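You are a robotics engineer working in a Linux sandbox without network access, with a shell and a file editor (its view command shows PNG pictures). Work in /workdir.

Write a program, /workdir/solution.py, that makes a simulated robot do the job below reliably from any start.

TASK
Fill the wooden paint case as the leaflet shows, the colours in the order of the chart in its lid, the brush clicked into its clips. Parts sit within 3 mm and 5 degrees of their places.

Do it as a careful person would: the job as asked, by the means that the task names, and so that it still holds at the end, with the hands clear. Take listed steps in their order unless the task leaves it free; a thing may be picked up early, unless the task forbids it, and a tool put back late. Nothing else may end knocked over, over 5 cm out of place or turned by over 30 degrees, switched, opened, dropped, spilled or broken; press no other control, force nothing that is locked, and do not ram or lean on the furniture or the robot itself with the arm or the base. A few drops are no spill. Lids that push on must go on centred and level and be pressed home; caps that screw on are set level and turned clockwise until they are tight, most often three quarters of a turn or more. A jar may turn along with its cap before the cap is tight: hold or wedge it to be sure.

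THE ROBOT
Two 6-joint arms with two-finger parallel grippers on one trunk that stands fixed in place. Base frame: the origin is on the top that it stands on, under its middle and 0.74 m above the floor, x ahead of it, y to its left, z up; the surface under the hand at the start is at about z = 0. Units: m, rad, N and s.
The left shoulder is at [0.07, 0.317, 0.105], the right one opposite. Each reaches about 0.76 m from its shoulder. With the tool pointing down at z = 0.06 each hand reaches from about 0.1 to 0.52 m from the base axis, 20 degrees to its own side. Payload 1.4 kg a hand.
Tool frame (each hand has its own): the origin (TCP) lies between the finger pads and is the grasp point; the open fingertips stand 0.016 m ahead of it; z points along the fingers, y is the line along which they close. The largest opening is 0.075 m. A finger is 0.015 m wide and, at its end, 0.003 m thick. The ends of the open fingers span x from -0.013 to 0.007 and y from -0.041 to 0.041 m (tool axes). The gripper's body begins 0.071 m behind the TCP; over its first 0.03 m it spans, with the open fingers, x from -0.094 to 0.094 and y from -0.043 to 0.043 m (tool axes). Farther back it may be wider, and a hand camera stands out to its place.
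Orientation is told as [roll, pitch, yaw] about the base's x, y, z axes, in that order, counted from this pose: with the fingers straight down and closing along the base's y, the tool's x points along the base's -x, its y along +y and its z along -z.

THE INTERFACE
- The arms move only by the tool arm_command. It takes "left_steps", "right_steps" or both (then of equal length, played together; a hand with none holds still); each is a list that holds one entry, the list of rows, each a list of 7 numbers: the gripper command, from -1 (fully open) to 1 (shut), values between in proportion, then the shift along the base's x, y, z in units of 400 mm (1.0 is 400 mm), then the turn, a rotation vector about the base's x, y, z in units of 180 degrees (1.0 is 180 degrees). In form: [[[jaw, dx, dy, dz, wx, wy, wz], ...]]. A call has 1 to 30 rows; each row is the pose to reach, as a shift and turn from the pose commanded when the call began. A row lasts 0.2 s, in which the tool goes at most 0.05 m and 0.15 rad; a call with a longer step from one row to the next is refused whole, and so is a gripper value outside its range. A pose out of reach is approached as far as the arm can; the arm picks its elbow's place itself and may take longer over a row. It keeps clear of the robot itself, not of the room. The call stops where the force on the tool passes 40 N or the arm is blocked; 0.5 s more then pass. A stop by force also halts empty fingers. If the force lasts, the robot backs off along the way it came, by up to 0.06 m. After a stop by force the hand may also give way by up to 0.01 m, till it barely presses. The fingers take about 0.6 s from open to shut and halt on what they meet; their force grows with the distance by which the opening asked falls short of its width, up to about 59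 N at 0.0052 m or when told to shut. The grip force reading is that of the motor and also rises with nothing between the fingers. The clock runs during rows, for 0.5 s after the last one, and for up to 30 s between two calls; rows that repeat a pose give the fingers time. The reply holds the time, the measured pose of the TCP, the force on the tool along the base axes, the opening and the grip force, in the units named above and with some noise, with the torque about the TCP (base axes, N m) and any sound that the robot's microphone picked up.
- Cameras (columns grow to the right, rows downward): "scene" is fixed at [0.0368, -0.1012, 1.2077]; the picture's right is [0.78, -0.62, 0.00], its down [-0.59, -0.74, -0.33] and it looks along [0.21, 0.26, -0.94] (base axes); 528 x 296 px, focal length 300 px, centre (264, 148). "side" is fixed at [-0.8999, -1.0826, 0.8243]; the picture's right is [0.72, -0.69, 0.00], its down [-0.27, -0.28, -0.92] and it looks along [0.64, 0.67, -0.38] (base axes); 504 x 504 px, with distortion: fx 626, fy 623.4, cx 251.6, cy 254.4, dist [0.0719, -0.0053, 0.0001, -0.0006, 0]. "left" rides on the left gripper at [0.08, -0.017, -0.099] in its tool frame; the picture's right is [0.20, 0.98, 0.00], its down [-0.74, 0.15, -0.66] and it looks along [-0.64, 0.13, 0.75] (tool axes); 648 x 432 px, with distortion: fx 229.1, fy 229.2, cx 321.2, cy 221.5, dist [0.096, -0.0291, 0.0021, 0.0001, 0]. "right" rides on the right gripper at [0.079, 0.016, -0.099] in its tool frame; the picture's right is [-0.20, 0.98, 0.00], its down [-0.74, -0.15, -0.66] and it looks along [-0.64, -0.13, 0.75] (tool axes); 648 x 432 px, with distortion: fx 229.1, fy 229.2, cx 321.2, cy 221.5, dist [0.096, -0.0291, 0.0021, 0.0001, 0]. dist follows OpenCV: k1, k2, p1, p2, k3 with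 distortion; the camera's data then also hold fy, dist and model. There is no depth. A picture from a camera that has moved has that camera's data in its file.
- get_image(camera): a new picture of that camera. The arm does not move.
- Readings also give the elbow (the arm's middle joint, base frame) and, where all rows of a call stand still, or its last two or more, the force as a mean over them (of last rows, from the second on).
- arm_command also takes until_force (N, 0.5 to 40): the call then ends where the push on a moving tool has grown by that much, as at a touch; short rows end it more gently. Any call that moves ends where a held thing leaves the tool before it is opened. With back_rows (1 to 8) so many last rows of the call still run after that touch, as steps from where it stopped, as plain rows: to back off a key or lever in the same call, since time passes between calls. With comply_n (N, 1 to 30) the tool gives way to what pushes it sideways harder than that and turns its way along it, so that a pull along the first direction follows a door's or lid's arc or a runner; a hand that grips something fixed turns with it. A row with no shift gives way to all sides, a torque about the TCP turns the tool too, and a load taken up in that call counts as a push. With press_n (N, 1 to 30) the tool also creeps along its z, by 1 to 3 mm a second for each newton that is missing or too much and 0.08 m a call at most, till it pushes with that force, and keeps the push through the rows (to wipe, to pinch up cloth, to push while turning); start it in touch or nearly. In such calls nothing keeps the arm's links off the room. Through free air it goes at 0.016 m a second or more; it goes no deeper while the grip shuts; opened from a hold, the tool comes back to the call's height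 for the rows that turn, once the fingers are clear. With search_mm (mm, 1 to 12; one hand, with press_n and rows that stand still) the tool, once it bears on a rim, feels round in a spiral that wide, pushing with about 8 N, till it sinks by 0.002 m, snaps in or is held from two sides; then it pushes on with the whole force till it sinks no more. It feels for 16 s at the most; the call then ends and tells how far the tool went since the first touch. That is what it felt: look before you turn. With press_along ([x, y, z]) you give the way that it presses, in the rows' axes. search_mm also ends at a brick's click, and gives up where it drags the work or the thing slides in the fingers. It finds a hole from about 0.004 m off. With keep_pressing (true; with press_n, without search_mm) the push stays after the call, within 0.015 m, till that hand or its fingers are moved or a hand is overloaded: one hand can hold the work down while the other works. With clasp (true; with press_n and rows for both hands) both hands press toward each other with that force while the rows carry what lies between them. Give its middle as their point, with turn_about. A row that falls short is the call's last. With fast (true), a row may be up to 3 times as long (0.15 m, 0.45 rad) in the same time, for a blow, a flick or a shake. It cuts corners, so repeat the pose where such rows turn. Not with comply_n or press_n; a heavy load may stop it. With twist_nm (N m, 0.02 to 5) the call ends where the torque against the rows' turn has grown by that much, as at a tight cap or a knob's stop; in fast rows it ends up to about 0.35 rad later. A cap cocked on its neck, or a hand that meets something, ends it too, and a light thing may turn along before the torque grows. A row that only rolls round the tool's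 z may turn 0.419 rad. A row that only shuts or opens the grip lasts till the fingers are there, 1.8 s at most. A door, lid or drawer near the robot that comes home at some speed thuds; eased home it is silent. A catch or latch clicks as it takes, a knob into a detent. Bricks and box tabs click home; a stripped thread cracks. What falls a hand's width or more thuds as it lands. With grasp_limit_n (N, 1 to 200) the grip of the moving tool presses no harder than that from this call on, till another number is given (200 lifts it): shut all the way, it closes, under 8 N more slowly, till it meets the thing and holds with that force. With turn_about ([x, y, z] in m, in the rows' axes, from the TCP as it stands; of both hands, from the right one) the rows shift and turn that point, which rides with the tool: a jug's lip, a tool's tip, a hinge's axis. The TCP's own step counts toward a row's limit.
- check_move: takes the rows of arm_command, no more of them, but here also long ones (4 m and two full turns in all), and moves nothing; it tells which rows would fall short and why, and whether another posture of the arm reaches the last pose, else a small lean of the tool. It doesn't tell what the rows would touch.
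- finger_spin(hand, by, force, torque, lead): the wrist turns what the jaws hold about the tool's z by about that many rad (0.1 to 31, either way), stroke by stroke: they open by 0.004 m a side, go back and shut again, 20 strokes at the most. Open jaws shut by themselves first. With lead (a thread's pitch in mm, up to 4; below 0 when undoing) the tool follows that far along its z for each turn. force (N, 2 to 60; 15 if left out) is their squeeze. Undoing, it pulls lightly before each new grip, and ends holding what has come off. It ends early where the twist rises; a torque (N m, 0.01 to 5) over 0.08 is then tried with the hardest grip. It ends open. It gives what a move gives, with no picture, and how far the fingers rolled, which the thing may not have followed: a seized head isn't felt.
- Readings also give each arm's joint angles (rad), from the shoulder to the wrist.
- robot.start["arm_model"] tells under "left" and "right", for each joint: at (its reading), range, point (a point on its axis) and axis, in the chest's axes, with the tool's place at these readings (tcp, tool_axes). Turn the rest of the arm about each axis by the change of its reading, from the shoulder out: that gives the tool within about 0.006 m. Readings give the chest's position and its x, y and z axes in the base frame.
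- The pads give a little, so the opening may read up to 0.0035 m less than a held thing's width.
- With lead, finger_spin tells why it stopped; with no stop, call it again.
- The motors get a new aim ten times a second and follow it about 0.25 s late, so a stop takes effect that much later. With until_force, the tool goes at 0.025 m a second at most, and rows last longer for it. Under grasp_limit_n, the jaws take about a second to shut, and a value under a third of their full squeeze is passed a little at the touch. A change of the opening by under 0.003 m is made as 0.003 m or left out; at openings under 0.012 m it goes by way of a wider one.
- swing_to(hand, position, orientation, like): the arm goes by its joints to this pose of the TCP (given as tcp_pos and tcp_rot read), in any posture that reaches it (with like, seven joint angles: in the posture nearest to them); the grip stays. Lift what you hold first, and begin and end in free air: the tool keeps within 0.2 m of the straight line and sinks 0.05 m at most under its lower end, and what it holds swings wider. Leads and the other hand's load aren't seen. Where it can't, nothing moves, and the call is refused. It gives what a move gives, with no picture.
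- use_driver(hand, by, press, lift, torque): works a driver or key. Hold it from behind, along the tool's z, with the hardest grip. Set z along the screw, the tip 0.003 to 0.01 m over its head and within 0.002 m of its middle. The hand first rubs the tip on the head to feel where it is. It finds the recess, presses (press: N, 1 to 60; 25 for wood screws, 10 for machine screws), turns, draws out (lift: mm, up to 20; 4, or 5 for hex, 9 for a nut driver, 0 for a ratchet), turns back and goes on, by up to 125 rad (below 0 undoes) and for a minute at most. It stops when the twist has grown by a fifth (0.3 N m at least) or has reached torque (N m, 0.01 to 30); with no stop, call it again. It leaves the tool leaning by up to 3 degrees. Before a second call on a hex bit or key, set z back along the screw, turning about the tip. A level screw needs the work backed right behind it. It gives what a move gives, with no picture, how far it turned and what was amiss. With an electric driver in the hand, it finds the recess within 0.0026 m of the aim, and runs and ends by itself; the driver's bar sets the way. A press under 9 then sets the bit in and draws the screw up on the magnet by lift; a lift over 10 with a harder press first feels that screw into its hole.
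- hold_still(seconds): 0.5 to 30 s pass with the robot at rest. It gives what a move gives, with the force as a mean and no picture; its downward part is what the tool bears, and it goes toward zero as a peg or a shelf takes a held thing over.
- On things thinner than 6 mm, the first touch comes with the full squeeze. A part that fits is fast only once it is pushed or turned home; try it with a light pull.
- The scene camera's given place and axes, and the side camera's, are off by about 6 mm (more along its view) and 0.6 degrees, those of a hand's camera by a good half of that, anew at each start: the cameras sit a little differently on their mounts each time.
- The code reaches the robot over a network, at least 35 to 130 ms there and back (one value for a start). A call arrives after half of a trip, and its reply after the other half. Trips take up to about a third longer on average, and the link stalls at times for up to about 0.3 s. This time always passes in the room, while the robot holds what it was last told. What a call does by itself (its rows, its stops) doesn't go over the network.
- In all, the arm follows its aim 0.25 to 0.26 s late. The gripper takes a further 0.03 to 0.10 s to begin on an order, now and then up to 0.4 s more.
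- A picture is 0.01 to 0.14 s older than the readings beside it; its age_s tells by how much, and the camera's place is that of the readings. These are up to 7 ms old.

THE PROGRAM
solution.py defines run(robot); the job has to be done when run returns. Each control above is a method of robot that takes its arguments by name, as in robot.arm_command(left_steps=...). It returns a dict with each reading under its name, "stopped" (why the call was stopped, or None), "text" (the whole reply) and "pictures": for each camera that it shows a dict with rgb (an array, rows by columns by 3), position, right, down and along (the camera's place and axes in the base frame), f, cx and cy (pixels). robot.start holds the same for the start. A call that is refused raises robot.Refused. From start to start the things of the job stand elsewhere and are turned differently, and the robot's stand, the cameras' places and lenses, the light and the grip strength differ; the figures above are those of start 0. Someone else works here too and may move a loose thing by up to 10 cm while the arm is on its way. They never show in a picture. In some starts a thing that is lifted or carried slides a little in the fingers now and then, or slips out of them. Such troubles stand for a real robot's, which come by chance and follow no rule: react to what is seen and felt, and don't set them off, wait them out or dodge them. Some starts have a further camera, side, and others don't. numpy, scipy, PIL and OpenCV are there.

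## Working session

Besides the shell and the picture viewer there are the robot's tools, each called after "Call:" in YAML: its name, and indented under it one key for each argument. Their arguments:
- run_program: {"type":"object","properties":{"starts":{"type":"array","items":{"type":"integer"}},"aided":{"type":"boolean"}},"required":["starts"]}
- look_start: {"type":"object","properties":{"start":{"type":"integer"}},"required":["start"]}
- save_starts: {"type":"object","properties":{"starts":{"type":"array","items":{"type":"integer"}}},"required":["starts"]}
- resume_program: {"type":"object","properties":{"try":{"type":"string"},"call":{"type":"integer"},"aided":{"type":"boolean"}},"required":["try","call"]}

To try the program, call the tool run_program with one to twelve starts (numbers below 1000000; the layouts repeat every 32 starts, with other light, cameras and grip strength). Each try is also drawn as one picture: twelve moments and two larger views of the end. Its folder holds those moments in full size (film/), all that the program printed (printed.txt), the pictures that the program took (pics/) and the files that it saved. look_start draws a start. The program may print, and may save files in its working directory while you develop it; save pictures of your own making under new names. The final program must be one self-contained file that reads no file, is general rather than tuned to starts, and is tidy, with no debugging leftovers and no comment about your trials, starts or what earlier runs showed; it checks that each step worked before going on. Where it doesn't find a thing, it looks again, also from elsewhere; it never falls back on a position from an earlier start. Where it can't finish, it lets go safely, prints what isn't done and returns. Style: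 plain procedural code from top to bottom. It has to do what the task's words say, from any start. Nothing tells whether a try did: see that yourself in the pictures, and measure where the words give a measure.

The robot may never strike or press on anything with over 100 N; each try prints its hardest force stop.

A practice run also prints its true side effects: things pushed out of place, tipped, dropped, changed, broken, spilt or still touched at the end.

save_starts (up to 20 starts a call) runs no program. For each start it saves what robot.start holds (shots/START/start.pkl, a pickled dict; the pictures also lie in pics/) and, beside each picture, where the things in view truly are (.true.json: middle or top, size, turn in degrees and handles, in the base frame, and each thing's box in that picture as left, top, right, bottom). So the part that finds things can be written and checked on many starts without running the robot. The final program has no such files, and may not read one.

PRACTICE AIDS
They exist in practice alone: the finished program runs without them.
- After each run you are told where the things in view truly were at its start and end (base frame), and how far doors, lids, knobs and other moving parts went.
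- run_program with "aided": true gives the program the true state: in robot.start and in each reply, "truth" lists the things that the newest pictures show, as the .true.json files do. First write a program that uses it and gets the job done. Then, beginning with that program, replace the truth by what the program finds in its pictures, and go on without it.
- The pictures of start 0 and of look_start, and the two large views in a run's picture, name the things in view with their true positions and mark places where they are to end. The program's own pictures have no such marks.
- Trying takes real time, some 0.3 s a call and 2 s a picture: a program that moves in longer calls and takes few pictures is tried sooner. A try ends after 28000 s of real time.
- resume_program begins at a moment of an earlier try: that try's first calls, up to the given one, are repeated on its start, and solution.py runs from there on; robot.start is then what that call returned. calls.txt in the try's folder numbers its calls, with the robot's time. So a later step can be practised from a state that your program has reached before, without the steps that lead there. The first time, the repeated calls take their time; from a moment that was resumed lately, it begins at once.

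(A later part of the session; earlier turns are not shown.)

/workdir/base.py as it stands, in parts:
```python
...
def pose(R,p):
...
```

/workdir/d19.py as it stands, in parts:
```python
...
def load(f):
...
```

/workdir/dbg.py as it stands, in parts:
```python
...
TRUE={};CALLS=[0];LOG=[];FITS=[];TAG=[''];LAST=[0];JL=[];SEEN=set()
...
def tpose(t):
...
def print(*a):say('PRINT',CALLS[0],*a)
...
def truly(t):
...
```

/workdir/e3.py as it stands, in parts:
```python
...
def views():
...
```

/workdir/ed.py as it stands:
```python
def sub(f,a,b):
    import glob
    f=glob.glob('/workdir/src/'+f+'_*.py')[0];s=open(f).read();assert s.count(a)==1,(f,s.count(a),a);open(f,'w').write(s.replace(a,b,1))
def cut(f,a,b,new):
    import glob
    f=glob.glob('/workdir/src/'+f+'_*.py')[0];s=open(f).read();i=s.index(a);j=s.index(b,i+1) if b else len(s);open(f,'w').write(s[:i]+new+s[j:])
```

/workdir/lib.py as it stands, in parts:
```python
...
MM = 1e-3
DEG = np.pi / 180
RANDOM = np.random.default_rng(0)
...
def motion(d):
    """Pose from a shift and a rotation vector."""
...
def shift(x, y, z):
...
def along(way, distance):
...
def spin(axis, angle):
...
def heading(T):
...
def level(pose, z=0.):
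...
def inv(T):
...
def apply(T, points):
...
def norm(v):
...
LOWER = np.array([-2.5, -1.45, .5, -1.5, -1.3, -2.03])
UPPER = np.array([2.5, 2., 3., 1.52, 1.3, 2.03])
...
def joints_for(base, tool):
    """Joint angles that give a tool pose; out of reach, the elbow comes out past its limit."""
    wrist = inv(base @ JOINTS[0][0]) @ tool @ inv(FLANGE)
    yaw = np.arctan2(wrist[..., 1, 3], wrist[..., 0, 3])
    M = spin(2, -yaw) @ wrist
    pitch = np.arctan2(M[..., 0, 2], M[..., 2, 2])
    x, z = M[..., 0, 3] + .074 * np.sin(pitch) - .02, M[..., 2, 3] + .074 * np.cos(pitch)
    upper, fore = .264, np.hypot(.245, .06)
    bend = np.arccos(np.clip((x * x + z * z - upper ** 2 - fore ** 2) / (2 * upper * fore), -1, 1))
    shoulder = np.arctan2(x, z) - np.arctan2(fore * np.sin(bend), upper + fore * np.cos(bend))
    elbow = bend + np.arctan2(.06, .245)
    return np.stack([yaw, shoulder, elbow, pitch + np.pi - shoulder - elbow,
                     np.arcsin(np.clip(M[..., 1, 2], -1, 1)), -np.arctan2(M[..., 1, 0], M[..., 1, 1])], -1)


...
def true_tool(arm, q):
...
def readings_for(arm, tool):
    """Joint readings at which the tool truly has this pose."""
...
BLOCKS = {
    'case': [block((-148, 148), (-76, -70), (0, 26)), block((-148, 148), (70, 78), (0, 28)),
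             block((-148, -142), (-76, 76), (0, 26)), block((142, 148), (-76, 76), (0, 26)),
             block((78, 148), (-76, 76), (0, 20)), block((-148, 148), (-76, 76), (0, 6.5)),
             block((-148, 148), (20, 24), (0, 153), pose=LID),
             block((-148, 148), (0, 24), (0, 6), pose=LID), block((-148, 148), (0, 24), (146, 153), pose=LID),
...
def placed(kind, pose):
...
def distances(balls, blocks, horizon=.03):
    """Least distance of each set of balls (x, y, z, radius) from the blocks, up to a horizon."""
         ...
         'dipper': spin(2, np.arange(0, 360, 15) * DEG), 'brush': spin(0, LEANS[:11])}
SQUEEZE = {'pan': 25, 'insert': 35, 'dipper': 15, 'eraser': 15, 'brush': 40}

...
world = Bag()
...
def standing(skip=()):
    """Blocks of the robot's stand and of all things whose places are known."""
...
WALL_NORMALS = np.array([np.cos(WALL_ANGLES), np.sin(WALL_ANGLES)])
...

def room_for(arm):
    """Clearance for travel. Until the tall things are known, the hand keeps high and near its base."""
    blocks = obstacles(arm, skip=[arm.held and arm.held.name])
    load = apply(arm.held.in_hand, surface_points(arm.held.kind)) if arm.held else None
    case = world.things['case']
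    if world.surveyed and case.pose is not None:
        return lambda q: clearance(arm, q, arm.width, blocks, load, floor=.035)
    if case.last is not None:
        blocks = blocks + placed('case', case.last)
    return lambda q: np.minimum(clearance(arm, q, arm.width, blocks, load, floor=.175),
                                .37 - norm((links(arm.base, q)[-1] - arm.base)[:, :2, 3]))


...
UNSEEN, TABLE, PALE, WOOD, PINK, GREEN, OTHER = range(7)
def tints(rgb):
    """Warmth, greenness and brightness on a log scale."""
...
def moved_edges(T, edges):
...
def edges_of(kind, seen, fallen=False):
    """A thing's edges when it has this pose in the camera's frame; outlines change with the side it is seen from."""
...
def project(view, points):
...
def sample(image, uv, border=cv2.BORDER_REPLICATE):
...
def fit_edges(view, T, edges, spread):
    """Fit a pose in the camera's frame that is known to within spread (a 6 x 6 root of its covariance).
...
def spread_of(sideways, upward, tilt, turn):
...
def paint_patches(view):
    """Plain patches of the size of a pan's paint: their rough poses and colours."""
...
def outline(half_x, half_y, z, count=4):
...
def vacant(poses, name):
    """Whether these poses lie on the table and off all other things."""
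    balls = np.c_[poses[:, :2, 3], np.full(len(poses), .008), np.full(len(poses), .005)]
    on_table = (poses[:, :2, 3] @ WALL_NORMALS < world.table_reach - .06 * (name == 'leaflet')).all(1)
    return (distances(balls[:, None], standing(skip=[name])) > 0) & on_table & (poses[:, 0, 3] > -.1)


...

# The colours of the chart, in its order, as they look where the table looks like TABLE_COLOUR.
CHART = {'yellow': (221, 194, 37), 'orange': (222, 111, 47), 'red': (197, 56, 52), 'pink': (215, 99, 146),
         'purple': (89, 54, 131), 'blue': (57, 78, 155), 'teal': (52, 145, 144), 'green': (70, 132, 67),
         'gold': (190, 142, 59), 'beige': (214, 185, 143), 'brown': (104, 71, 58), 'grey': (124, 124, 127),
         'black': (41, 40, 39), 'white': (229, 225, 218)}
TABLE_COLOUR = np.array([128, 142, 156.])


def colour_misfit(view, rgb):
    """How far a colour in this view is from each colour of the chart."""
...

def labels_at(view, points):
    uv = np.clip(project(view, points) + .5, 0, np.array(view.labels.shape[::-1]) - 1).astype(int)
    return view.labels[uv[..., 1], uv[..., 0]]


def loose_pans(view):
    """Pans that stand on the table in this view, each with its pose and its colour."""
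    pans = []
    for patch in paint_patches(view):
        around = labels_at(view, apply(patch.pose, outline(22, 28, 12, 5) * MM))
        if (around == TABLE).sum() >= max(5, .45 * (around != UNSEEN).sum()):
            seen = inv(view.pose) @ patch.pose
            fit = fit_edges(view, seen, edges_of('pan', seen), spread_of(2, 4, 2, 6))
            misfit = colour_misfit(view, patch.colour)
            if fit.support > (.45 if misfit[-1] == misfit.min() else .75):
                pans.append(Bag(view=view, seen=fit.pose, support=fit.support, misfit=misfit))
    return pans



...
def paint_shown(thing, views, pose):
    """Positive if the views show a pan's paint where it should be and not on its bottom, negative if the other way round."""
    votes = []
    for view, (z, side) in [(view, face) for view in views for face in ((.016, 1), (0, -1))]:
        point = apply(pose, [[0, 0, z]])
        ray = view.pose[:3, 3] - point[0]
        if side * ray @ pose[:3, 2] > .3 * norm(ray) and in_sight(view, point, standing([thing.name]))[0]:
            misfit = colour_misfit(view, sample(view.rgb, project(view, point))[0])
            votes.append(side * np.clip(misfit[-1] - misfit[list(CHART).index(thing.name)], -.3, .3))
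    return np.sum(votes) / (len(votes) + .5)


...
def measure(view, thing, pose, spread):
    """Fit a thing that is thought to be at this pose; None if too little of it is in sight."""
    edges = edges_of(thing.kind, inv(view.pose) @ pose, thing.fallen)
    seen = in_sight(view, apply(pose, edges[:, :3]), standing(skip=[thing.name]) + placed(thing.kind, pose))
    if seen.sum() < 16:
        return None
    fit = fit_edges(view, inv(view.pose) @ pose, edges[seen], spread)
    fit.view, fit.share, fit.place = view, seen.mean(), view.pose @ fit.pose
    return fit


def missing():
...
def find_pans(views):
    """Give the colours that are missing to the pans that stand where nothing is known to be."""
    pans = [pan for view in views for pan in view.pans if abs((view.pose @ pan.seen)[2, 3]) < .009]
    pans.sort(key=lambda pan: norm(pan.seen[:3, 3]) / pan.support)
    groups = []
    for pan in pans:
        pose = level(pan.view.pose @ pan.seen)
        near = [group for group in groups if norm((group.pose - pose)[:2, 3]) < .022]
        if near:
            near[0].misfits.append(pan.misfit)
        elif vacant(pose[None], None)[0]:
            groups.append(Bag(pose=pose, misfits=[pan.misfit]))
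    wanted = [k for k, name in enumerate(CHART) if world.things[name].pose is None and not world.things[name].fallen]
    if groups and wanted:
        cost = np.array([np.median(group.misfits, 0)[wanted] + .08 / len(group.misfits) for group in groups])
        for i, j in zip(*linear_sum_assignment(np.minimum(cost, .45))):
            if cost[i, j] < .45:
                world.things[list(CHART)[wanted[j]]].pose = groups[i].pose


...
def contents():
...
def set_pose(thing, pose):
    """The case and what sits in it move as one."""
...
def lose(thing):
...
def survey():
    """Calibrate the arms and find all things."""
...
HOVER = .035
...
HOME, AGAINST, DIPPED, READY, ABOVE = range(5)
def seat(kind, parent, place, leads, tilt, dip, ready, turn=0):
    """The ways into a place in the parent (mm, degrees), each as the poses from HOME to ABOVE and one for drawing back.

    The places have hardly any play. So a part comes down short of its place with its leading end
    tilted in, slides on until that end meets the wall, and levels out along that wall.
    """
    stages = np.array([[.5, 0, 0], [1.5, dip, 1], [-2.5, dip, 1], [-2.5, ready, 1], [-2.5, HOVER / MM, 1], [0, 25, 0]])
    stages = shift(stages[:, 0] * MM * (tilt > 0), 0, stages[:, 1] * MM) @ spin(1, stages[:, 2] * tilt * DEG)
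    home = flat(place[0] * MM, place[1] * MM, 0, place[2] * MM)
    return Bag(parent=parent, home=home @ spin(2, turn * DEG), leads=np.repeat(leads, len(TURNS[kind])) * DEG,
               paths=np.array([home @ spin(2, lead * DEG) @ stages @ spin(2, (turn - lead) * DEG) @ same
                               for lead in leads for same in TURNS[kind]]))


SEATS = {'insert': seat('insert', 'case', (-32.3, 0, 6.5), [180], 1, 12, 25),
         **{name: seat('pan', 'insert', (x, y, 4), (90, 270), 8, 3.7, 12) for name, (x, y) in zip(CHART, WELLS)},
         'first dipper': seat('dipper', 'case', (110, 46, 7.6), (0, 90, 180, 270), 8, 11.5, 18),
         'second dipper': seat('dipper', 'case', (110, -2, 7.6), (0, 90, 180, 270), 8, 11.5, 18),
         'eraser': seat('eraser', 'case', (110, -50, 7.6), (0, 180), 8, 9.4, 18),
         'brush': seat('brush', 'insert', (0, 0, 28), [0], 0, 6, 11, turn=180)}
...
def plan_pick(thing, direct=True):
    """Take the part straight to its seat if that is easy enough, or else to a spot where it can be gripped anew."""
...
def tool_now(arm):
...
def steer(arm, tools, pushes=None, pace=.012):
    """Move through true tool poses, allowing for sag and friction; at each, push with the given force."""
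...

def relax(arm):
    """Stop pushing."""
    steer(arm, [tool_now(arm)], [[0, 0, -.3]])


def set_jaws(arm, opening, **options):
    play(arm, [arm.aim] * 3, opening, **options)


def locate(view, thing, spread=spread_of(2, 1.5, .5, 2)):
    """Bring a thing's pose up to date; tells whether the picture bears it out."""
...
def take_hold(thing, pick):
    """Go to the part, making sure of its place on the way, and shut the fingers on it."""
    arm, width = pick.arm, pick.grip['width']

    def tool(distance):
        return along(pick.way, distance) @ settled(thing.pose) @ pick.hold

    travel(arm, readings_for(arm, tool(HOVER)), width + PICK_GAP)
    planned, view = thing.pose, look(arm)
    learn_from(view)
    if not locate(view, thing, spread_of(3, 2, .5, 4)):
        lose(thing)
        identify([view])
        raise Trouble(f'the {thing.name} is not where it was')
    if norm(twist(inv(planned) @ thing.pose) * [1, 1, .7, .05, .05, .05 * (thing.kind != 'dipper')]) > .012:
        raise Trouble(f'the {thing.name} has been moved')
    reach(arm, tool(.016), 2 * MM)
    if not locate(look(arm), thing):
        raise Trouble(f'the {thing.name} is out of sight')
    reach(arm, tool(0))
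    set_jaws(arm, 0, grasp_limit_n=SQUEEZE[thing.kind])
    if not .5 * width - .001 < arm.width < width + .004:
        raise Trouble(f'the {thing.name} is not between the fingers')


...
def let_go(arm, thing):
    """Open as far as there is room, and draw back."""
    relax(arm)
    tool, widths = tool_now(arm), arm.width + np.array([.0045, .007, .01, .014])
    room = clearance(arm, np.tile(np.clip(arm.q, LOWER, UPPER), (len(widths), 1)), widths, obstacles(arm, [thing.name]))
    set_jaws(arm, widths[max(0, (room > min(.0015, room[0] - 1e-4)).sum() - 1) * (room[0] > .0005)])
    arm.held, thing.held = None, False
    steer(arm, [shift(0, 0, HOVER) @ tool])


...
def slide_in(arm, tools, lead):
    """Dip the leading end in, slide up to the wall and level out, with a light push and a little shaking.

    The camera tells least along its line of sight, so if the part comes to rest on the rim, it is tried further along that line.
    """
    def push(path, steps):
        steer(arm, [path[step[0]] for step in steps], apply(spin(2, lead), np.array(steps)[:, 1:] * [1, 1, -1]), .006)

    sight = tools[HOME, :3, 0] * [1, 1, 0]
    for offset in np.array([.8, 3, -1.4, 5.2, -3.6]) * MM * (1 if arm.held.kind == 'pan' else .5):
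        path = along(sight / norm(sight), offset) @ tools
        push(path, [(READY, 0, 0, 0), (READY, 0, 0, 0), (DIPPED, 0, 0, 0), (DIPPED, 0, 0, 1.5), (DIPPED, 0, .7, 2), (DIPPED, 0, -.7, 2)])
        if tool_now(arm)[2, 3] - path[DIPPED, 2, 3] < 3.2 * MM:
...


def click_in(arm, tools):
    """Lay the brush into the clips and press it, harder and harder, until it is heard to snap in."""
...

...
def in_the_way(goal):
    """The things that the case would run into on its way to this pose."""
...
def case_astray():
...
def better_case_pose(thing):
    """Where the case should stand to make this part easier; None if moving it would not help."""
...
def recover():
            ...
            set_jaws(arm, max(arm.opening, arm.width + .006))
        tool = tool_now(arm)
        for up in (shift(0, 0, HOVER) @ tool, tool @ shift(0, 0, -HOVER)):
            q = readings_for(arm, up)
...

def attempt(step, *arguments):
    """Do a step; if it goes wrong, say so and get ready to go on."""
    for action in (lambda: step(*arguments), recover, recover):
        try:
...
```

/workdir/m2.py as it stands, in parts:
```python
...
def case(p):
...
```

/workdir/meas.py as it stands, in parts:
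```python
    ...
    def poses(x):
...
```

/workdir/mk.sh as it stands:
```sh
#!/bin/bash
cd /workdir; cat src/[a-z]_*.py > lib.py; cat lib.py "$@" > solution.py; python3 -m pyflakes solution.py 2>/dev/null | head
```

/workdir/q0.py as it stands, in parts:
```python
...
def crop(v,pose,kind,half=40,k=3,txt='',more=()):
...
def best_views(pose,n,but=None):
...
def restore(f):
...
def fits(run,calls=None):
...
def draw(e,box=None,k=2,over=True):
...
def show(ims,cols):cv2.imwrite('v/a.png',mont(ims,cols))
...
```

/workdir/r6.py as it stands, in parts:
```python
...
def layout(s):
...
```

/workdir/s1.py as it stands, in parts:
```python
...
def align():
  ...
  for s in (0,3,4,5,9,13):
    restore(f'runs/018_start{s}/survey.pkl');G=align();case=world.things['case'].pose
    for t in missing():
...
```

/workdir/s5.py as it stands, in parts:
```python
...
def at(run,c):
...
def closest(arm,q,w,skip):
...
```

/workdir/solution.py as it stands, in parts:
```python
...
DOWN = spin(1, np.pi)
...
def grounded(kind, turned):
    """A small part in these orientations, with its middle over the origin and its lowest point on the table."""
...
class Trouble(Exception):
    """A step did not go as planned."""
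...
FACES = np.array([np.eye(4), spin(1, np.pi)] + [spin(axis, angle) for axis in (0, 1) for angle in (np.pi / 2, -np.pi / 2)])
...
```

View /workdir/v/a.png

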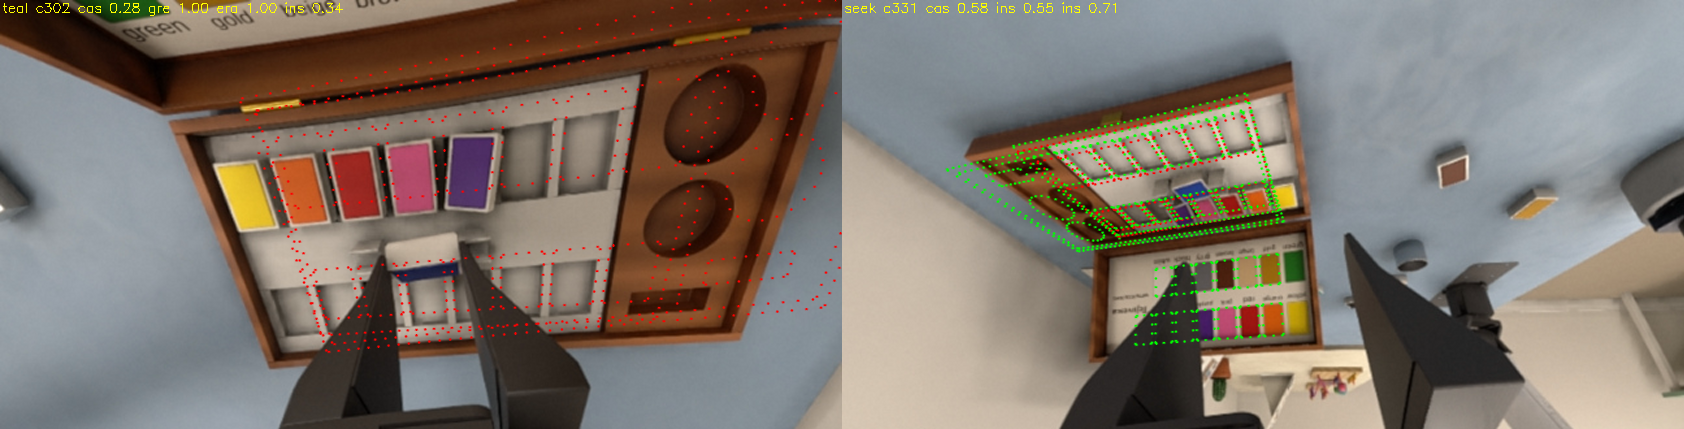

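```bash
cd /workdir; sed -n 296,305p runs/018_start13/calls.txt | cut -c1-260; grep -n -A12 "c296 IN" runs/018_start13/log.txt | cut -c1-150; cat > s8.py <<'E'
from s5 import *
run='018_start13';JL=pickle.load(open(f'runs/{run}/joints.pkl','rb'));at(run,300);C=world.things['case'].pose
for j in JL:
    if 296<j[0]<303:
        arm=world.arms[j[1]=='right'];print(j[0],j[1],j[2].round(2).tolist(),j[4],round(j[6],4),(inv(C)@true_tool(arm,j[3]))[:3,3]*1e3)
print(TRUE['wooden paint case']['centre'],TRUE['wooden paint case']['yaw'],TRUE['blue paint pan']['centre'])
at(run,303);print(TRUE['wooden paint case']['centre'],TRUE['wooden paint case']['yaw'],TRUE['blue paint pan']['centre'])
F=fits(run,(300,))
show([draw(e,(0,0,648,432),1.3) for e in F[:1]],1)
E
python3 s8.py; ls runs/018_start13/film runs/018_start13/pics | head -30
```

```text
296 688.6 s get_image
297 690.0 s arm_command
298 691.4 s arm_command
299 694.4 s arm_command
300 694.5 s get_image
301 703.7 s arm_command
302 703.8 s get_image
303 705.5 s arm_command
304 710.2 s arm_command
305 710.3 s get_image
114:   c296 IN blue [2.0 2.3 3.4] ok
115-   c300 loc insert (0.85, 0.39) [-2.3 -0.6 -1.4 -0.1 0.6 0.3] 
116-   c300 seat blue True 0.85/1.00 [0.3 0.6 0.4 0.2 -1.2] 0.85/1.00 [0.7 0.6 0.3 0.3 -1.7] TRUE [-120.2 -76.4 -1.5]
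117-teal call 300 ('left', 69.4, 'w', 36, 'lean', 0, '', 'via spot') 1.6s
118-   better case pose True 2.2s
119-SLIDE 300 [-0.0 -42.0 -0.2 0.0 0.0 -0.0] []
120-   c302 loc insert (0.34, 0.81) FAILED 
121-   LOST insert (0.34, 0.81)
122-PRINT 302 the insert is not where it was
123-   SEEK insert 303
124-   c305 loc case (0.4, 0.59) FAILED 
125-   c305 seat insert False TRUE [-0.2 -0.9 1.0]
126-   c307 loc case (0.33, 0.47) FAILED 
297 right [0.63, 1.11, 0.53, 0.9, 0.25, 0.36] [2.6 0.8 0.7] 0.0351 [22.  39.6 39.6]
298 right [0.63, 1.11, 0.53, 0.9, 0.25, 0.36] [-0.1  0.  -0.6] 0.0489 [22.7 39.8 42.8]
299 right [0.63, 1.19, 0.49, 1.11, 0.26, 0.36] [2.7 1.6 4. ] 0.0489 [17.7 37.8 34. ]
301 right [0.38, 0.9, 0.82, 1.35, -0.25, 1.74] [-1.2  0.3  0.5] 0.0351 [-61.7  -9.3  71.5]
[0.557, -0.015, 0.013] 13.0 [0.576, 0.028, 0.018]
[0.526, -0.031, 0.013] 9.0 [0.492, -0.035, 0.024]
runs/018_start13/film:
00_0s.png
01_45s.png
02_74s.png
03_126s.png
04_205s.png
05_304s.png
06_387s.png
07_533s.png
08_741s.png
09_967s.png
10_1075s.png
11_1199s.png

runs/018_start13/pics:
000_left.json
000_left.png
000_right.json
000_right.png
000_scene.json
000_scene.png
000_side.json
000_side.png
008_left.json
008_left.png
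012_left.json
012_left.png
015_left.json
015_left.png
019_left.json
```

View /workdir/v/a.png

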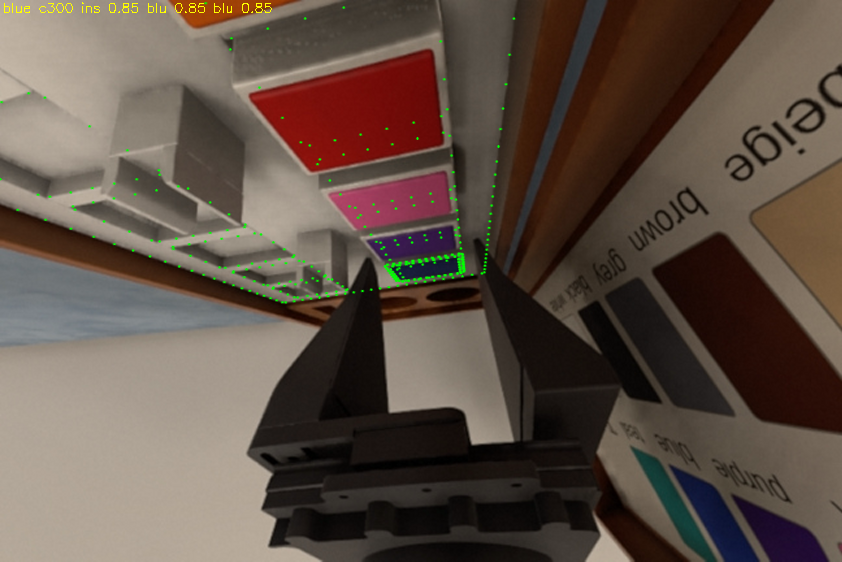

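```bash
cd /workdir; cat > e4.py <<'E'
from ed import *
# IK: nearest pose when out of reach
sub('a','''    shoulder = np.arctan2(x, z) - np.arctan2(fore * np.sin(bend), upper + fore * np.cos(bend))
    elbow = bend + np.arctan2(.06, .245)
    return np.stack([yaw, shoulder, elbow, pitch + np.pi - shoulder - elbow,
''','''    crook = np.arctan2(.06, .245)
    elbow, bend = bend + crook, np.maximum(bend, LOWER[2] - .01 - crook)
    shoulder = np.arctan2(x, z) - np.arctan2(fore * np.sin(bend), upper + fore * np.cos(bend))
    return np.stack([yaw, shoulder, elbow, pitch + np.pi - shoulder - bend - crook,
''')
sub('a','"""Joint angles that give a tool pose; out of reach, the elbow comes out past its limit."""',
 '"""Joint angles that give a tool pose. Out of reach, the elbow comes out past its limit and the rest as near as can be."""')
# colours
cut('g','# The colours of the chart','def labels_at','''# The colours of the chart, in its order, as they look where the table looks like TABLE_COLOUR.
CHART = {'yellow': (229, 205, 31), 'orange': (224, 113, 43), 'red': (184, 58, 54), 'pink': (223, 106, 153),
         'purple': (96, 61, 137), 'blue': (53, 78, 159), 'teal': (48, 139, 138), 'green': (68, 129, 64),
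         'gold': (178, 134, 52), 'beige': (213, 182, 139), 'brown': (102, 65, 52), 'grey': (119, 119, 121),
         'black': (52, 50, 47), 'white': (236, 231, 223)}
TABLE_COLOUR = np.array([128, 142, 156.])


''')
sub('g','''def loose_pans(view):''','''def colour_misfit(view, rgb, pose):
    """How far a colour is from each of the chart's, in the light that the table has round this pose.

    The cameras differ a little in gain and cast, and much in their black level.
    """
    warm, green, _ = view.table - tints(TABLE_COLOUR)
    cast = np.exp([warm / 2 - green, 0, -warm / 2 - green])
    ring = apply(level(pose), outline(24, 30, 0, 6) * MM)
    table = sample(view.rgb, project(view, ring))[labels_at(view, ring) == TABLE] / cast
    light = np.percentile(table.mean(1), 75) if len(table) > 4 else .85 * np.exp(view.table[2])
    chart = np.array(list(CHART.values())) / 140
    modes = np.stack([.04 * chart, .1 * (1 - chart), .012 * chart * [1, 0, -1]], 2)
    miss = rgb / cast / light - chart
    return np.sqrt((miss * np.linalg.solve(modes @ modes.swapaxes(1, 2) + np.eye(3) * .012 ** 2, miss[..., None])[..., 0]).sum(1))


def loose_pans(view):''')
sub('g','colour_misfit(view, patch.colour)','colour_misfit(view, patch.colour, patch.pose)')
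sub('g','''            misfit = colour_misfit(view, sample(view.rgb, project(view, point))[0])
''','''            misfit = colour_misfit(view, sample(view.rgb, project(view, point))[0], pose) / 20
''')
sub('h','''np.median(group.misfits, 0)[wanted] + .08 / len(group.misfits) for''','''np.median(group.misfits, 0)[wanted] + 1 / len(group.misfits) for''')
sub('h','''np.minimum(cost, .45))):
            if cost[i, j] < .45:''','''np.minimum(cost, 9))):
            if cost[i, j] < 9:''')
# filled insert
sub('h','''    edges = edges_of(thing.kind, inv(view.pose) @ pose, thing.fallen)
''','''    edges = edges_of(thing.kind, inv(view.pose) @ pose, thing.fallen)
    for home in [SEATS[pan.name].home for pan in contents() if pan.kind == 'pan' and thing.kind == 'insert']:
        covered = (np.abs(edges[:, :2] - home[:2, 3]) < [.014, .02]).all(1)
        edges = np.vstack([edges[~covered], moved_edges(home, edges_of('pan', inv(view.pose) @ pose @ home)[::3])])
''')
# drawing back
sub('j','''def set_jaws(''','''def draw_back(arm):
    """Raise the tool: straight up if that is within reach and has room, or else at a slant."""
    size = np.linspace(0, 1.5, 150)
    jolt = RANDOM.normal(size=(len(size), 6)) * size[:, None] * [.012, .012, 0, .04, .1, .03]
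    ends = shift(jolt[:, 0], jolt[:, 1], HOVER) @ tool_now(arm) @ motion(jolt * [0, 0, 0, 1, 1, 1])
    start = np.clip(arm.q, LOWER, UPPER)
    steps = start + np.multiply.outer([.2, .4, .7, 1], readings_for(arm, ends) - start)
    room = room_for(arm, floor=0.)(steps.reshape(-1, 6)).reshape(4, -1)
    steer(arm, [ends[(np.minimum(room, .005).sum(0) - .005 * size).argmax()]])


def set_jaws(''')
sub('j','''    arm.held, thing.held = None, False
    steer(arm, [shift(0, 0, HOVER) @ tool])
''','''    arm.held, thing.held = None, False
    draw_back(arm)
''')
sub('j','''    tool, widths = tool_now(arm), arm.width + np.array([.0045, .007, .01, .014])
''','''    widths = arm.width + np.array([.0045, .007, .01, .014])
''')
sub('j','''        relax(arm)
        steer(arm, [shift(0, 0, .03) @ tool_now(arm)])
''','''        relax(arm)
        draw_back(arm)
''')
sub('d','def room_for(arm):','def room_for(arm, floor=.035):')
sub('d','load, floor=.035)\n    if case','load, floor)\n    if case')
sub('d','''    if world.surveyed and case.pose is not None:
''','''    if world.surveyed and case.pose is not None or not floor:
''')
cut('z','''        tool = tool_now(arm)
        for up in''','\n\ndef attempt','''        if tool_now(arm)[2, 3] < .06:
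            draw_back(arm)
''')
sub('j','''    if not locate(view, thing, spread_of(3, 2, .5, 4)):
        lose(thing)
''','''    if not locate(view, thing, spread_of(3, 2, .5, 4)):
        lose(world.things['case'] if thing.done else thing)
''')
# pecks
cut('j','''    The camera tells least along''','''def click_in''','''    If the part comes to rest on the rim, it is tried again a little to either side.
    """
    def push(path, steps):
        steer(arm, [path[step[0]] for step in steps], apply(spin(2, lead), np.array(steps)[:, 1:] * [1, 1, -1]), .006)

    across, highest = spin(2, lead)[:3, 1], -np.inf
    across *= np.sign(across @ tools[HOME, :3, 0]) * (1 if arm.held.kind == 'pan' else .6)
    for offset in np.array([.5, 1.8, -.9, 3, -2.1, 0, 4.2, -3.3]) * MM:
        path = along(across, offset) @ tools
        push(path, [(READY, 0, 0, 0), (READY, 0, 0, 0), (DIPPED, 0, 0, 0), (DIPPED, 0, 0, 1), (DIPPED, 0, 1.1, 1.3),
                    (DIPPED, 0, -1.1, 1.3), (DIPPED, 0, 0, 1.3)])
        height = tool_now(arm)[2, 3] - path[DIPPED, 2, 3]
        highest = max(highest, height)
        if height < max(2.1 * MM, highest - 3 * MM):
            push(path, [(AGAINST, .8, .6, 1.5), (AGAINST, 1.2, -.6, 1.5), (AGAINST, 1.2, 0, 2), (HOME, .5, 0, 2), (HOME, 0, .8, 2.5),
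                        (HOME, -.8, 0, 2.5), (HOME, 0, -.8, 2.5), (HOME, .4, 0, 2.5), (HOME, 0, 0, 1.2)])
            return


''')
sub('i','[-2.5, dip, 1], [-2.5, ready, 1], [-2.5, HOVER / MM, 1]','[-3, dip, 1], [-3, ready, 1], [-3, HOVER / MM, 1]')
sub('i',"(0, 90, 180, 270), 8, 11.5, 18),\n         'second","(0, 90, 180, 270), 11, 11.3, 19),\n         'second")
sub('i',"(0, 90, 180, 270), 8, 11.5, 18),\n         'eraser","(0, 90, 180, 270), 11, 11.3, 19),\n         'eraser")
sub('c',"'pan': 25,","'pan': 35,")
E
python3 e4.py; ./mk.sh dbg.py; cat > s9.py <<'E'
from s1 import *
for s in (0,3,4,5,9,13,1,2,6,19,22):
    restore(f'runs/018_start{s}/survey.pkl');G=align()
    for v in world.views:
        v.pans=loose_pans(v)
    for n in CHART:world.things[n].pose=None
    find_pans(world.views)
    print(s,[t.name for t in missing()],[n for n in CHART if world.things[n].pose is not None and tpose(world.things[n]) is not None and norm((world.things[n].pose-G@tpose(world.things[n]))[:2,3])>.008])
restore(f'runs/018_start9/survey.pkl');G=align();T=G@tpose(world.things['beige']);v=world.views[18]
for p in paint_patches(v):
    if norm((p.pose-T)[:2,3])<.02:
        a=labels_at(v, apply(p.pose, outline(22, 28, 12, 5) * MM));seen=inv(v.pose)@p.pose;print(a,fit_edges(v, seen, edges_of('pan', seen), spread_of(2, 4, 2, 6)).support,colour_misfit(v,p.colour,p.pose),p.colour,tints(sample(v.rgb,project(v,apply(p.pose, outline(22, 28, 12, 2) * MM))))-v.table)
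E
python3 s9.py
```

```text
0 [] []
3 ['teal'] []
4 [] []
5 ['brown'] []
9 ['beige'] []
13 [] []
1 [] []
2 [] []
6 [] []
19 [] []
22 [] []
[1 1 1 1 1 6 6 6 1 1 1 1 1 1 6 6] 0.71875 [13.4 10.2 21.8 21.5 28.3 20.5 23.7 35.4 10.1  5.4 23.6 27.3 37.8 15.6] [91.  71.5 52. ] [[-0.  -0.  -0.2]
 [ 0.  -0.  -0.6]
 [ 0.1  0.  -0.6]
 [ 0.  -0.  -1. ]]
```

```bash
cd /workdir; cat > e4.py <<'E'
from ed import *
cut('h','        cost = np.array([np.median','''                world.things[list(CHART)[wanted''','''        misfit = np.array([np.median(group.misfits, 0) for group in groups])
        cost = (misfit - .8 * misfit.min(1, keepdims=True) + [[1 / len(group.misfits)] for group in groups])[:, wanted]
        for i, j in zip(*linear_sum_assignment(np.minimum(cost, 4))):
            if cost[i, j] < 4:
''')
sub('g',"misfit.min() else .75)","misfit.min() else .68)")
E
python3 e4.py; ./mk.sh dbg.py; cat >> s9.py <<'E'
restore(f'runs/018_start5/survey.pkl');G=align();T=G@tpose(world.things['brown'])
for v in world.views:
    for p in loose_pans(v):
        if norm((v.pose@p.seen-T)[:2,3])<.03:print((v.pose@p.seen-T)[:3,3]*1e3,p.support,p.misfit)
print((inv(world.things['case'].pose)@T)[:3,3])
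E
python3 s9.py
```

```text
0 [] []
3 [] []
4 [] []
5 ['brown'] []
9 [] []
13 [] []
1 [] []
2 [] []
6 [] []
19 [] []
22 [] []
[1 1 1 1 1 6 6 6 1 1 1 1 1 1 6 6] 0.71875 [13.4 10.2 21.8 21.5 28.3 20.5 23.7 35.4 10.1  5.4 23.6 27.3 37.8 15.6] [91.  71.5 52. ] [[-0.  -0.  -0.2]
 [ 0.  -0.  -0.6]
 [ 0.1  0.  -0.6]
 [ 0.  -0.  -1. ]]
[ 0.6 -0.5  1.3] 1.0 [14.5 10.4  9.9 13.7 17.1 17.5 15.3 20.  12.1 14.1  1.4 14.8 16.3 14.4]
[-0.2 -0.4  0.6] 1.0 [13.8 10.1  9.5 13.  16.1 16.6 14.6 18.8 11.6 13.4  1.9 13.7 15.2 13.8]
[ 0.4 -0.5  1.1] 0.9861111111111112 [14.2 10.   9.9 13.5 17.  17.2 15.1 19.9 11.7 13.7  1.8 14.7 16.5 14.2]
[ 0.1 -0.7  0.6] 0.9861111111111112 [14.3 10.5  9.8 13.4 16.4 17.  15.  19.1 12.1 13.9  1.6 14.1 15.2 14.1]
[-0.3  0.4  0.8] 1.0 [18.1 11.6 13.9 18.7 24.1 22.2 19.8 28.6 14.  18.2  5.  22.1 25.5 18. ]
[-0.2 -0.9 -0.5] 1.0 [14.  10.3  9.9 13.4 16.3 16.7 14.9 18.9 11.8 13.7  1.8 13.9 15.  13.9]
[-0.4 -0.3 -0.1] 1.0 [12.5  9.   9.  12.  15.  15.2 13.7 17.4 10.3 11.8  3.  12.2 14.5 12.8]
[ 0.1 -0.2  0. ]
```

```bash
cd /workdir; cat > s10.py <<'E'
from s1 import *
restore(f'runs/018_start5/survey.pkl');G=align();T=G@tpose(world.things['brown'])
for v in world.views:v.pans=loose_pans(v)
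print(world.things['brown'].pose is not None,[(o.name,norm((o.pose-T)[:2,3]).round(3)) for o in world.things.values() if o.pose is not None and norm((o.pose-T)[:2,3])<.1])
for n in CHART:world.things[n].pose=None
print(vacant(T[None],None),T[:3,3])
vs=best_views(T,3);show([crop(v,T,'pan',k=3,half=60,more=[(o.pose,o.kind) for o in world.things.values() if o.kind=='dipper']) for v in vs],3)
E
python3 s10.py
```

```text
True [('purple', 0.063), ('brown', 0.001), ('eraser', 0.065)]
[False] [ 0.1 -0.2  0. ]
```

```bash
cd /workdir; cat >> s10.py <<'E'
print(T[:3,3]*1e3,heading(T)/DEG,distances(np.r_[T[:2,3],.008,0][None],BLOCKS['stand']),[distances(np.r_[T[:2,3],.008,0][None],placed(o.kind,o.pose)) for o in world.things.values() if o.pose is not None],T[:2,3]@WALL_NORMALS-world.table_reach)
E
python3 s10.py | tail -2
```

```text
[False] [ 0.1 -0.2  0. ]
[ 108.8 -221.9    0. ] 163.08481055217075 0.0038087016638114896 [0.03, 0.03, 0.03, 0.03, 0.03, 0.03, 0.03, 0.03] [-0.8 -0.9 -0.9 -0.9 -0.9 -0.8 -0.8 -0.7 -0.7 -0.8 -0.9 -0.9 -1. ]
```

View /workdir/v/a.png

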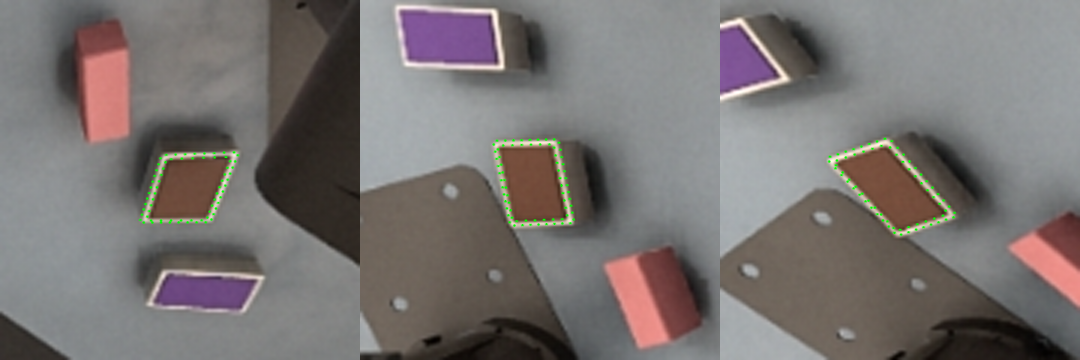

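```bash
cd /workdir; cat r6.py | head -40; python3 - <<'E'
from ed import *
sub('g','''    balls = np.c_[poses[:, :2, 3], np.full(len(poses), .008), np.full(len(poses), .005)]
''','''    balls = np.c_[poses[:, :2, 3], np.full(len(poses), .008), np.full(len(poses), .005)][:, None]
    clear = (distances(balls, standing([name])[len(BLOCKS['stand']):]) > 0) & (distances(balls, BLOCKS['stand']) > -.012)
''')
sub('g','''    return (distances(balls[:, None], standing(skip=[name])) > 0) & on_table &''','''    return clear & on_table &''')
E
./mk.sh dbg.py
```

```text
from q0 import *
import sys
def layout(s):
    restore('runs/016_start13/survey.pkl');T=truth(s)
    for a in world.arms:a.cal=np.zeros(30);a.caution=0;a.width=.044;a.held=None
    for t in world.things.values():
        t.fallen=False;t.failures=[]
        if t.kind!='leaflet':t.pose=T.get(tname(t))
    world.things['leaflet'].pose=None;world.table_reach=np.full(13,1.2);world.case_shift=np.zeros(3)
    I=world.things['insert'];I.pose=world.things['case'].pose@SEATS['insert'].home;I.done=True
if __name__=='__main__':
  bad=0;n=0;tt=0;none=[];LEN=[]
  for s in range(int(sys.argv[1]),32,2):
    layout(s)
    for name in CHART:
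        t=world.things[name]
        if t.pose is None:continue
        p=best_pick(t,GRIPS['pan'],lambda arm,useful:seat_costs(arm,t)[useful])
        if p:
            a=p.arm;a.aim=np.array([1.1*a.side,-.42,1.72,1.45,0,0]);a.held=None
            q=readings_for(a,along(p.way,HOVER)@t.pose@p.hold);t0=time.time()
            r1=route(a,q,room_for(a));a.aim=q;t.in_hand=inv(p.hold);a.held=t;a.width=p.grip['width']
            k=held_costs(a,seat_paths(t)).argmin();g=readings_for(a,seat_paths(t)[k,ABOVE]@p.hold)
            r2=route(a,g,room_for(a));tt+=time.time()-t0;n+=2
            LEN.append(r2 and sum(len(eased(a,x,y)) for x,y in zip([q]+r2,r2)) or 0)
            if r1 is None or r2 is None:bad+=1;print(s,name,r1 is None,r2 is None,q,g,room_for(a)(np.array([q,g]))*1e3)
            a.held=None
        else:none.append((s,name))
        t.pose=world.things['insert'].pose@SEATS[name].home;t.done=True
  print(bad,n,tt/n,np.percentile(LEN,[50,90,100]))
```

```bash
cd /workdir; cat > s11.py <<'E'
from r6 import *
for s in range(int(sys.argv[1]),32,2):
    layout(s);out=[];worst=[]
    for name in CHART:
        t=world.things[name]
        if t.pose is None:continue
        for k in range(3):
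            p=plan_pick(t)
            if (not p or p.cost>16 or case_astray()):
                g=better_case_pose(t)
                if g is not None:
                    c=world.things['case'];d=(g-c.pose)[:3,3];out.append(f'{name}:slide{np.round((inv(c.pose)@g)[:2,3]*1e3).astype(int)}{[x.name for x in in_the_way(g)]}')
                    for x in in_the_way(g):x.pose=None
                    set_pose(c,g);world.case_shift=world.case_shift+d;continue
            break
        if not p or p.cost>12:out.append(f'{name}:{p and round(p.cost)}@{np.round(t.pose[:2,3]*1e3).astype(int)}')
        worst.append(bool(p and p.spots))
        t.pose=world.things['insert'].pose@SEATS[name].home;t.done=True
    print(s,'via',sum(worst),' '.join(out),flush=True)
E
export OMP_NUM_THREADS=1 OPENBLAS_NUM_THREADS=1; time (python3 s11.py 0 > v/f0.txt & python3 s11.py 1 > v/f1.txt; wait); sort -n v/f0.txt v/f1.txt
```

```text
0 via 2 black:slide[  0 -42][]
1 via 1 
2 via 2 
3 via 1 teal:slide[ 21 -36][]
4 via 1 
5 via 2 
6 via 1 
7 via 1 black:slide[  0 -42][]
8 via 1 
9 via 1 
10 via 1 
11 via 1 
12 via 2 
13 via 1 teal:slide[-21  36][]
14 via 2 green:slide[  0 -42][]
15 via 2 green:slide[ 21 -36][]
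16 via 1 
17 via 1 
18 via 0 
19 via 2 
20 via 2 
21 via 3 
22 via 2 
23 via 3 pink:15@[ 499 -149]
24 via 4 pink:slide[-36 -21][] gold:13@[606 352] black:None@[759 471]
25 via 1 
26 via 1 
27 via 3 
28 via 0 
29 via 2 
30 via 0 
31 via 1 
real	1m40.707s
user	3m9.861s
sys	0m6.819s
```

```bash
cd /workdir
./mk.sh dbg.py t8.py; cat > s12.py <<'E'
import solution as S, pickle, numpy as np
from solution import *
d,T=pickle.load(open('runs/018_start13/at300.pkl','rb'));vars(world).update(d);TRUE.update(T)
class R:
    Refused=KeyError;start={};clock=0
    def arm_command(s,**k):
        print_(k.keys(),len(list(k.values())[0][0]));raise Trouble('stop')
import builtins;print_=builtins.print
world.robot=R();S.say=print_
for n in ('yellow','first dipper','brush','eraser'):print_(truly(world.things[n]))
a=world.arms[1];a.q=a.aim=np.array([0.63, 1.11, 0.53, 0.9, 0.25, 0.36]);a.width=.0489
S.steer=lambda arm,tools,*x,**k:print_((tools[0]-tool_now(arm))[:3,3]*1e3,readings_for(arm,tools[0]).round(2).tolist())
for k in range(3):S.draw_back(a)
a.q=np.array([0.63, .9, 0.9, 0.9, 0.25, 0.36]);S.draw_back(a)
t=world.things['teal'];t.fallen=np.bool_(True);t.pose=t.pose@grounded('pan',FACES)[2];print_(S.plan_pick(t) is not None)
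E
python3 s12.py; rm -f log.txt
```

```text
true [0.429, -0.006, 0.018] tilt 0 in case frame [-122.7 37.6 18.0]



[-5.9 -5.6 35. ] [0.64, 0.85, 0.92, 0.64, 0.28, 0.33]
[-3.7 -2.9 35. ] [0.62, 1.02, 0.58, 0.9, 0.22, 0.35]
[-8.3 -6.6 35. ] [0.63, 0.96, 0.7, 0.84, 0.24, 0.33]
[ 0.  0. 35.] [0.63, 0.92, 0.72, 1.06, 0.25, 0.36]
teal call 0 ('left', 2.5, 'w', 24, 'lean', 16, 'FALLEN', 'via spot') 0.2s
True
```

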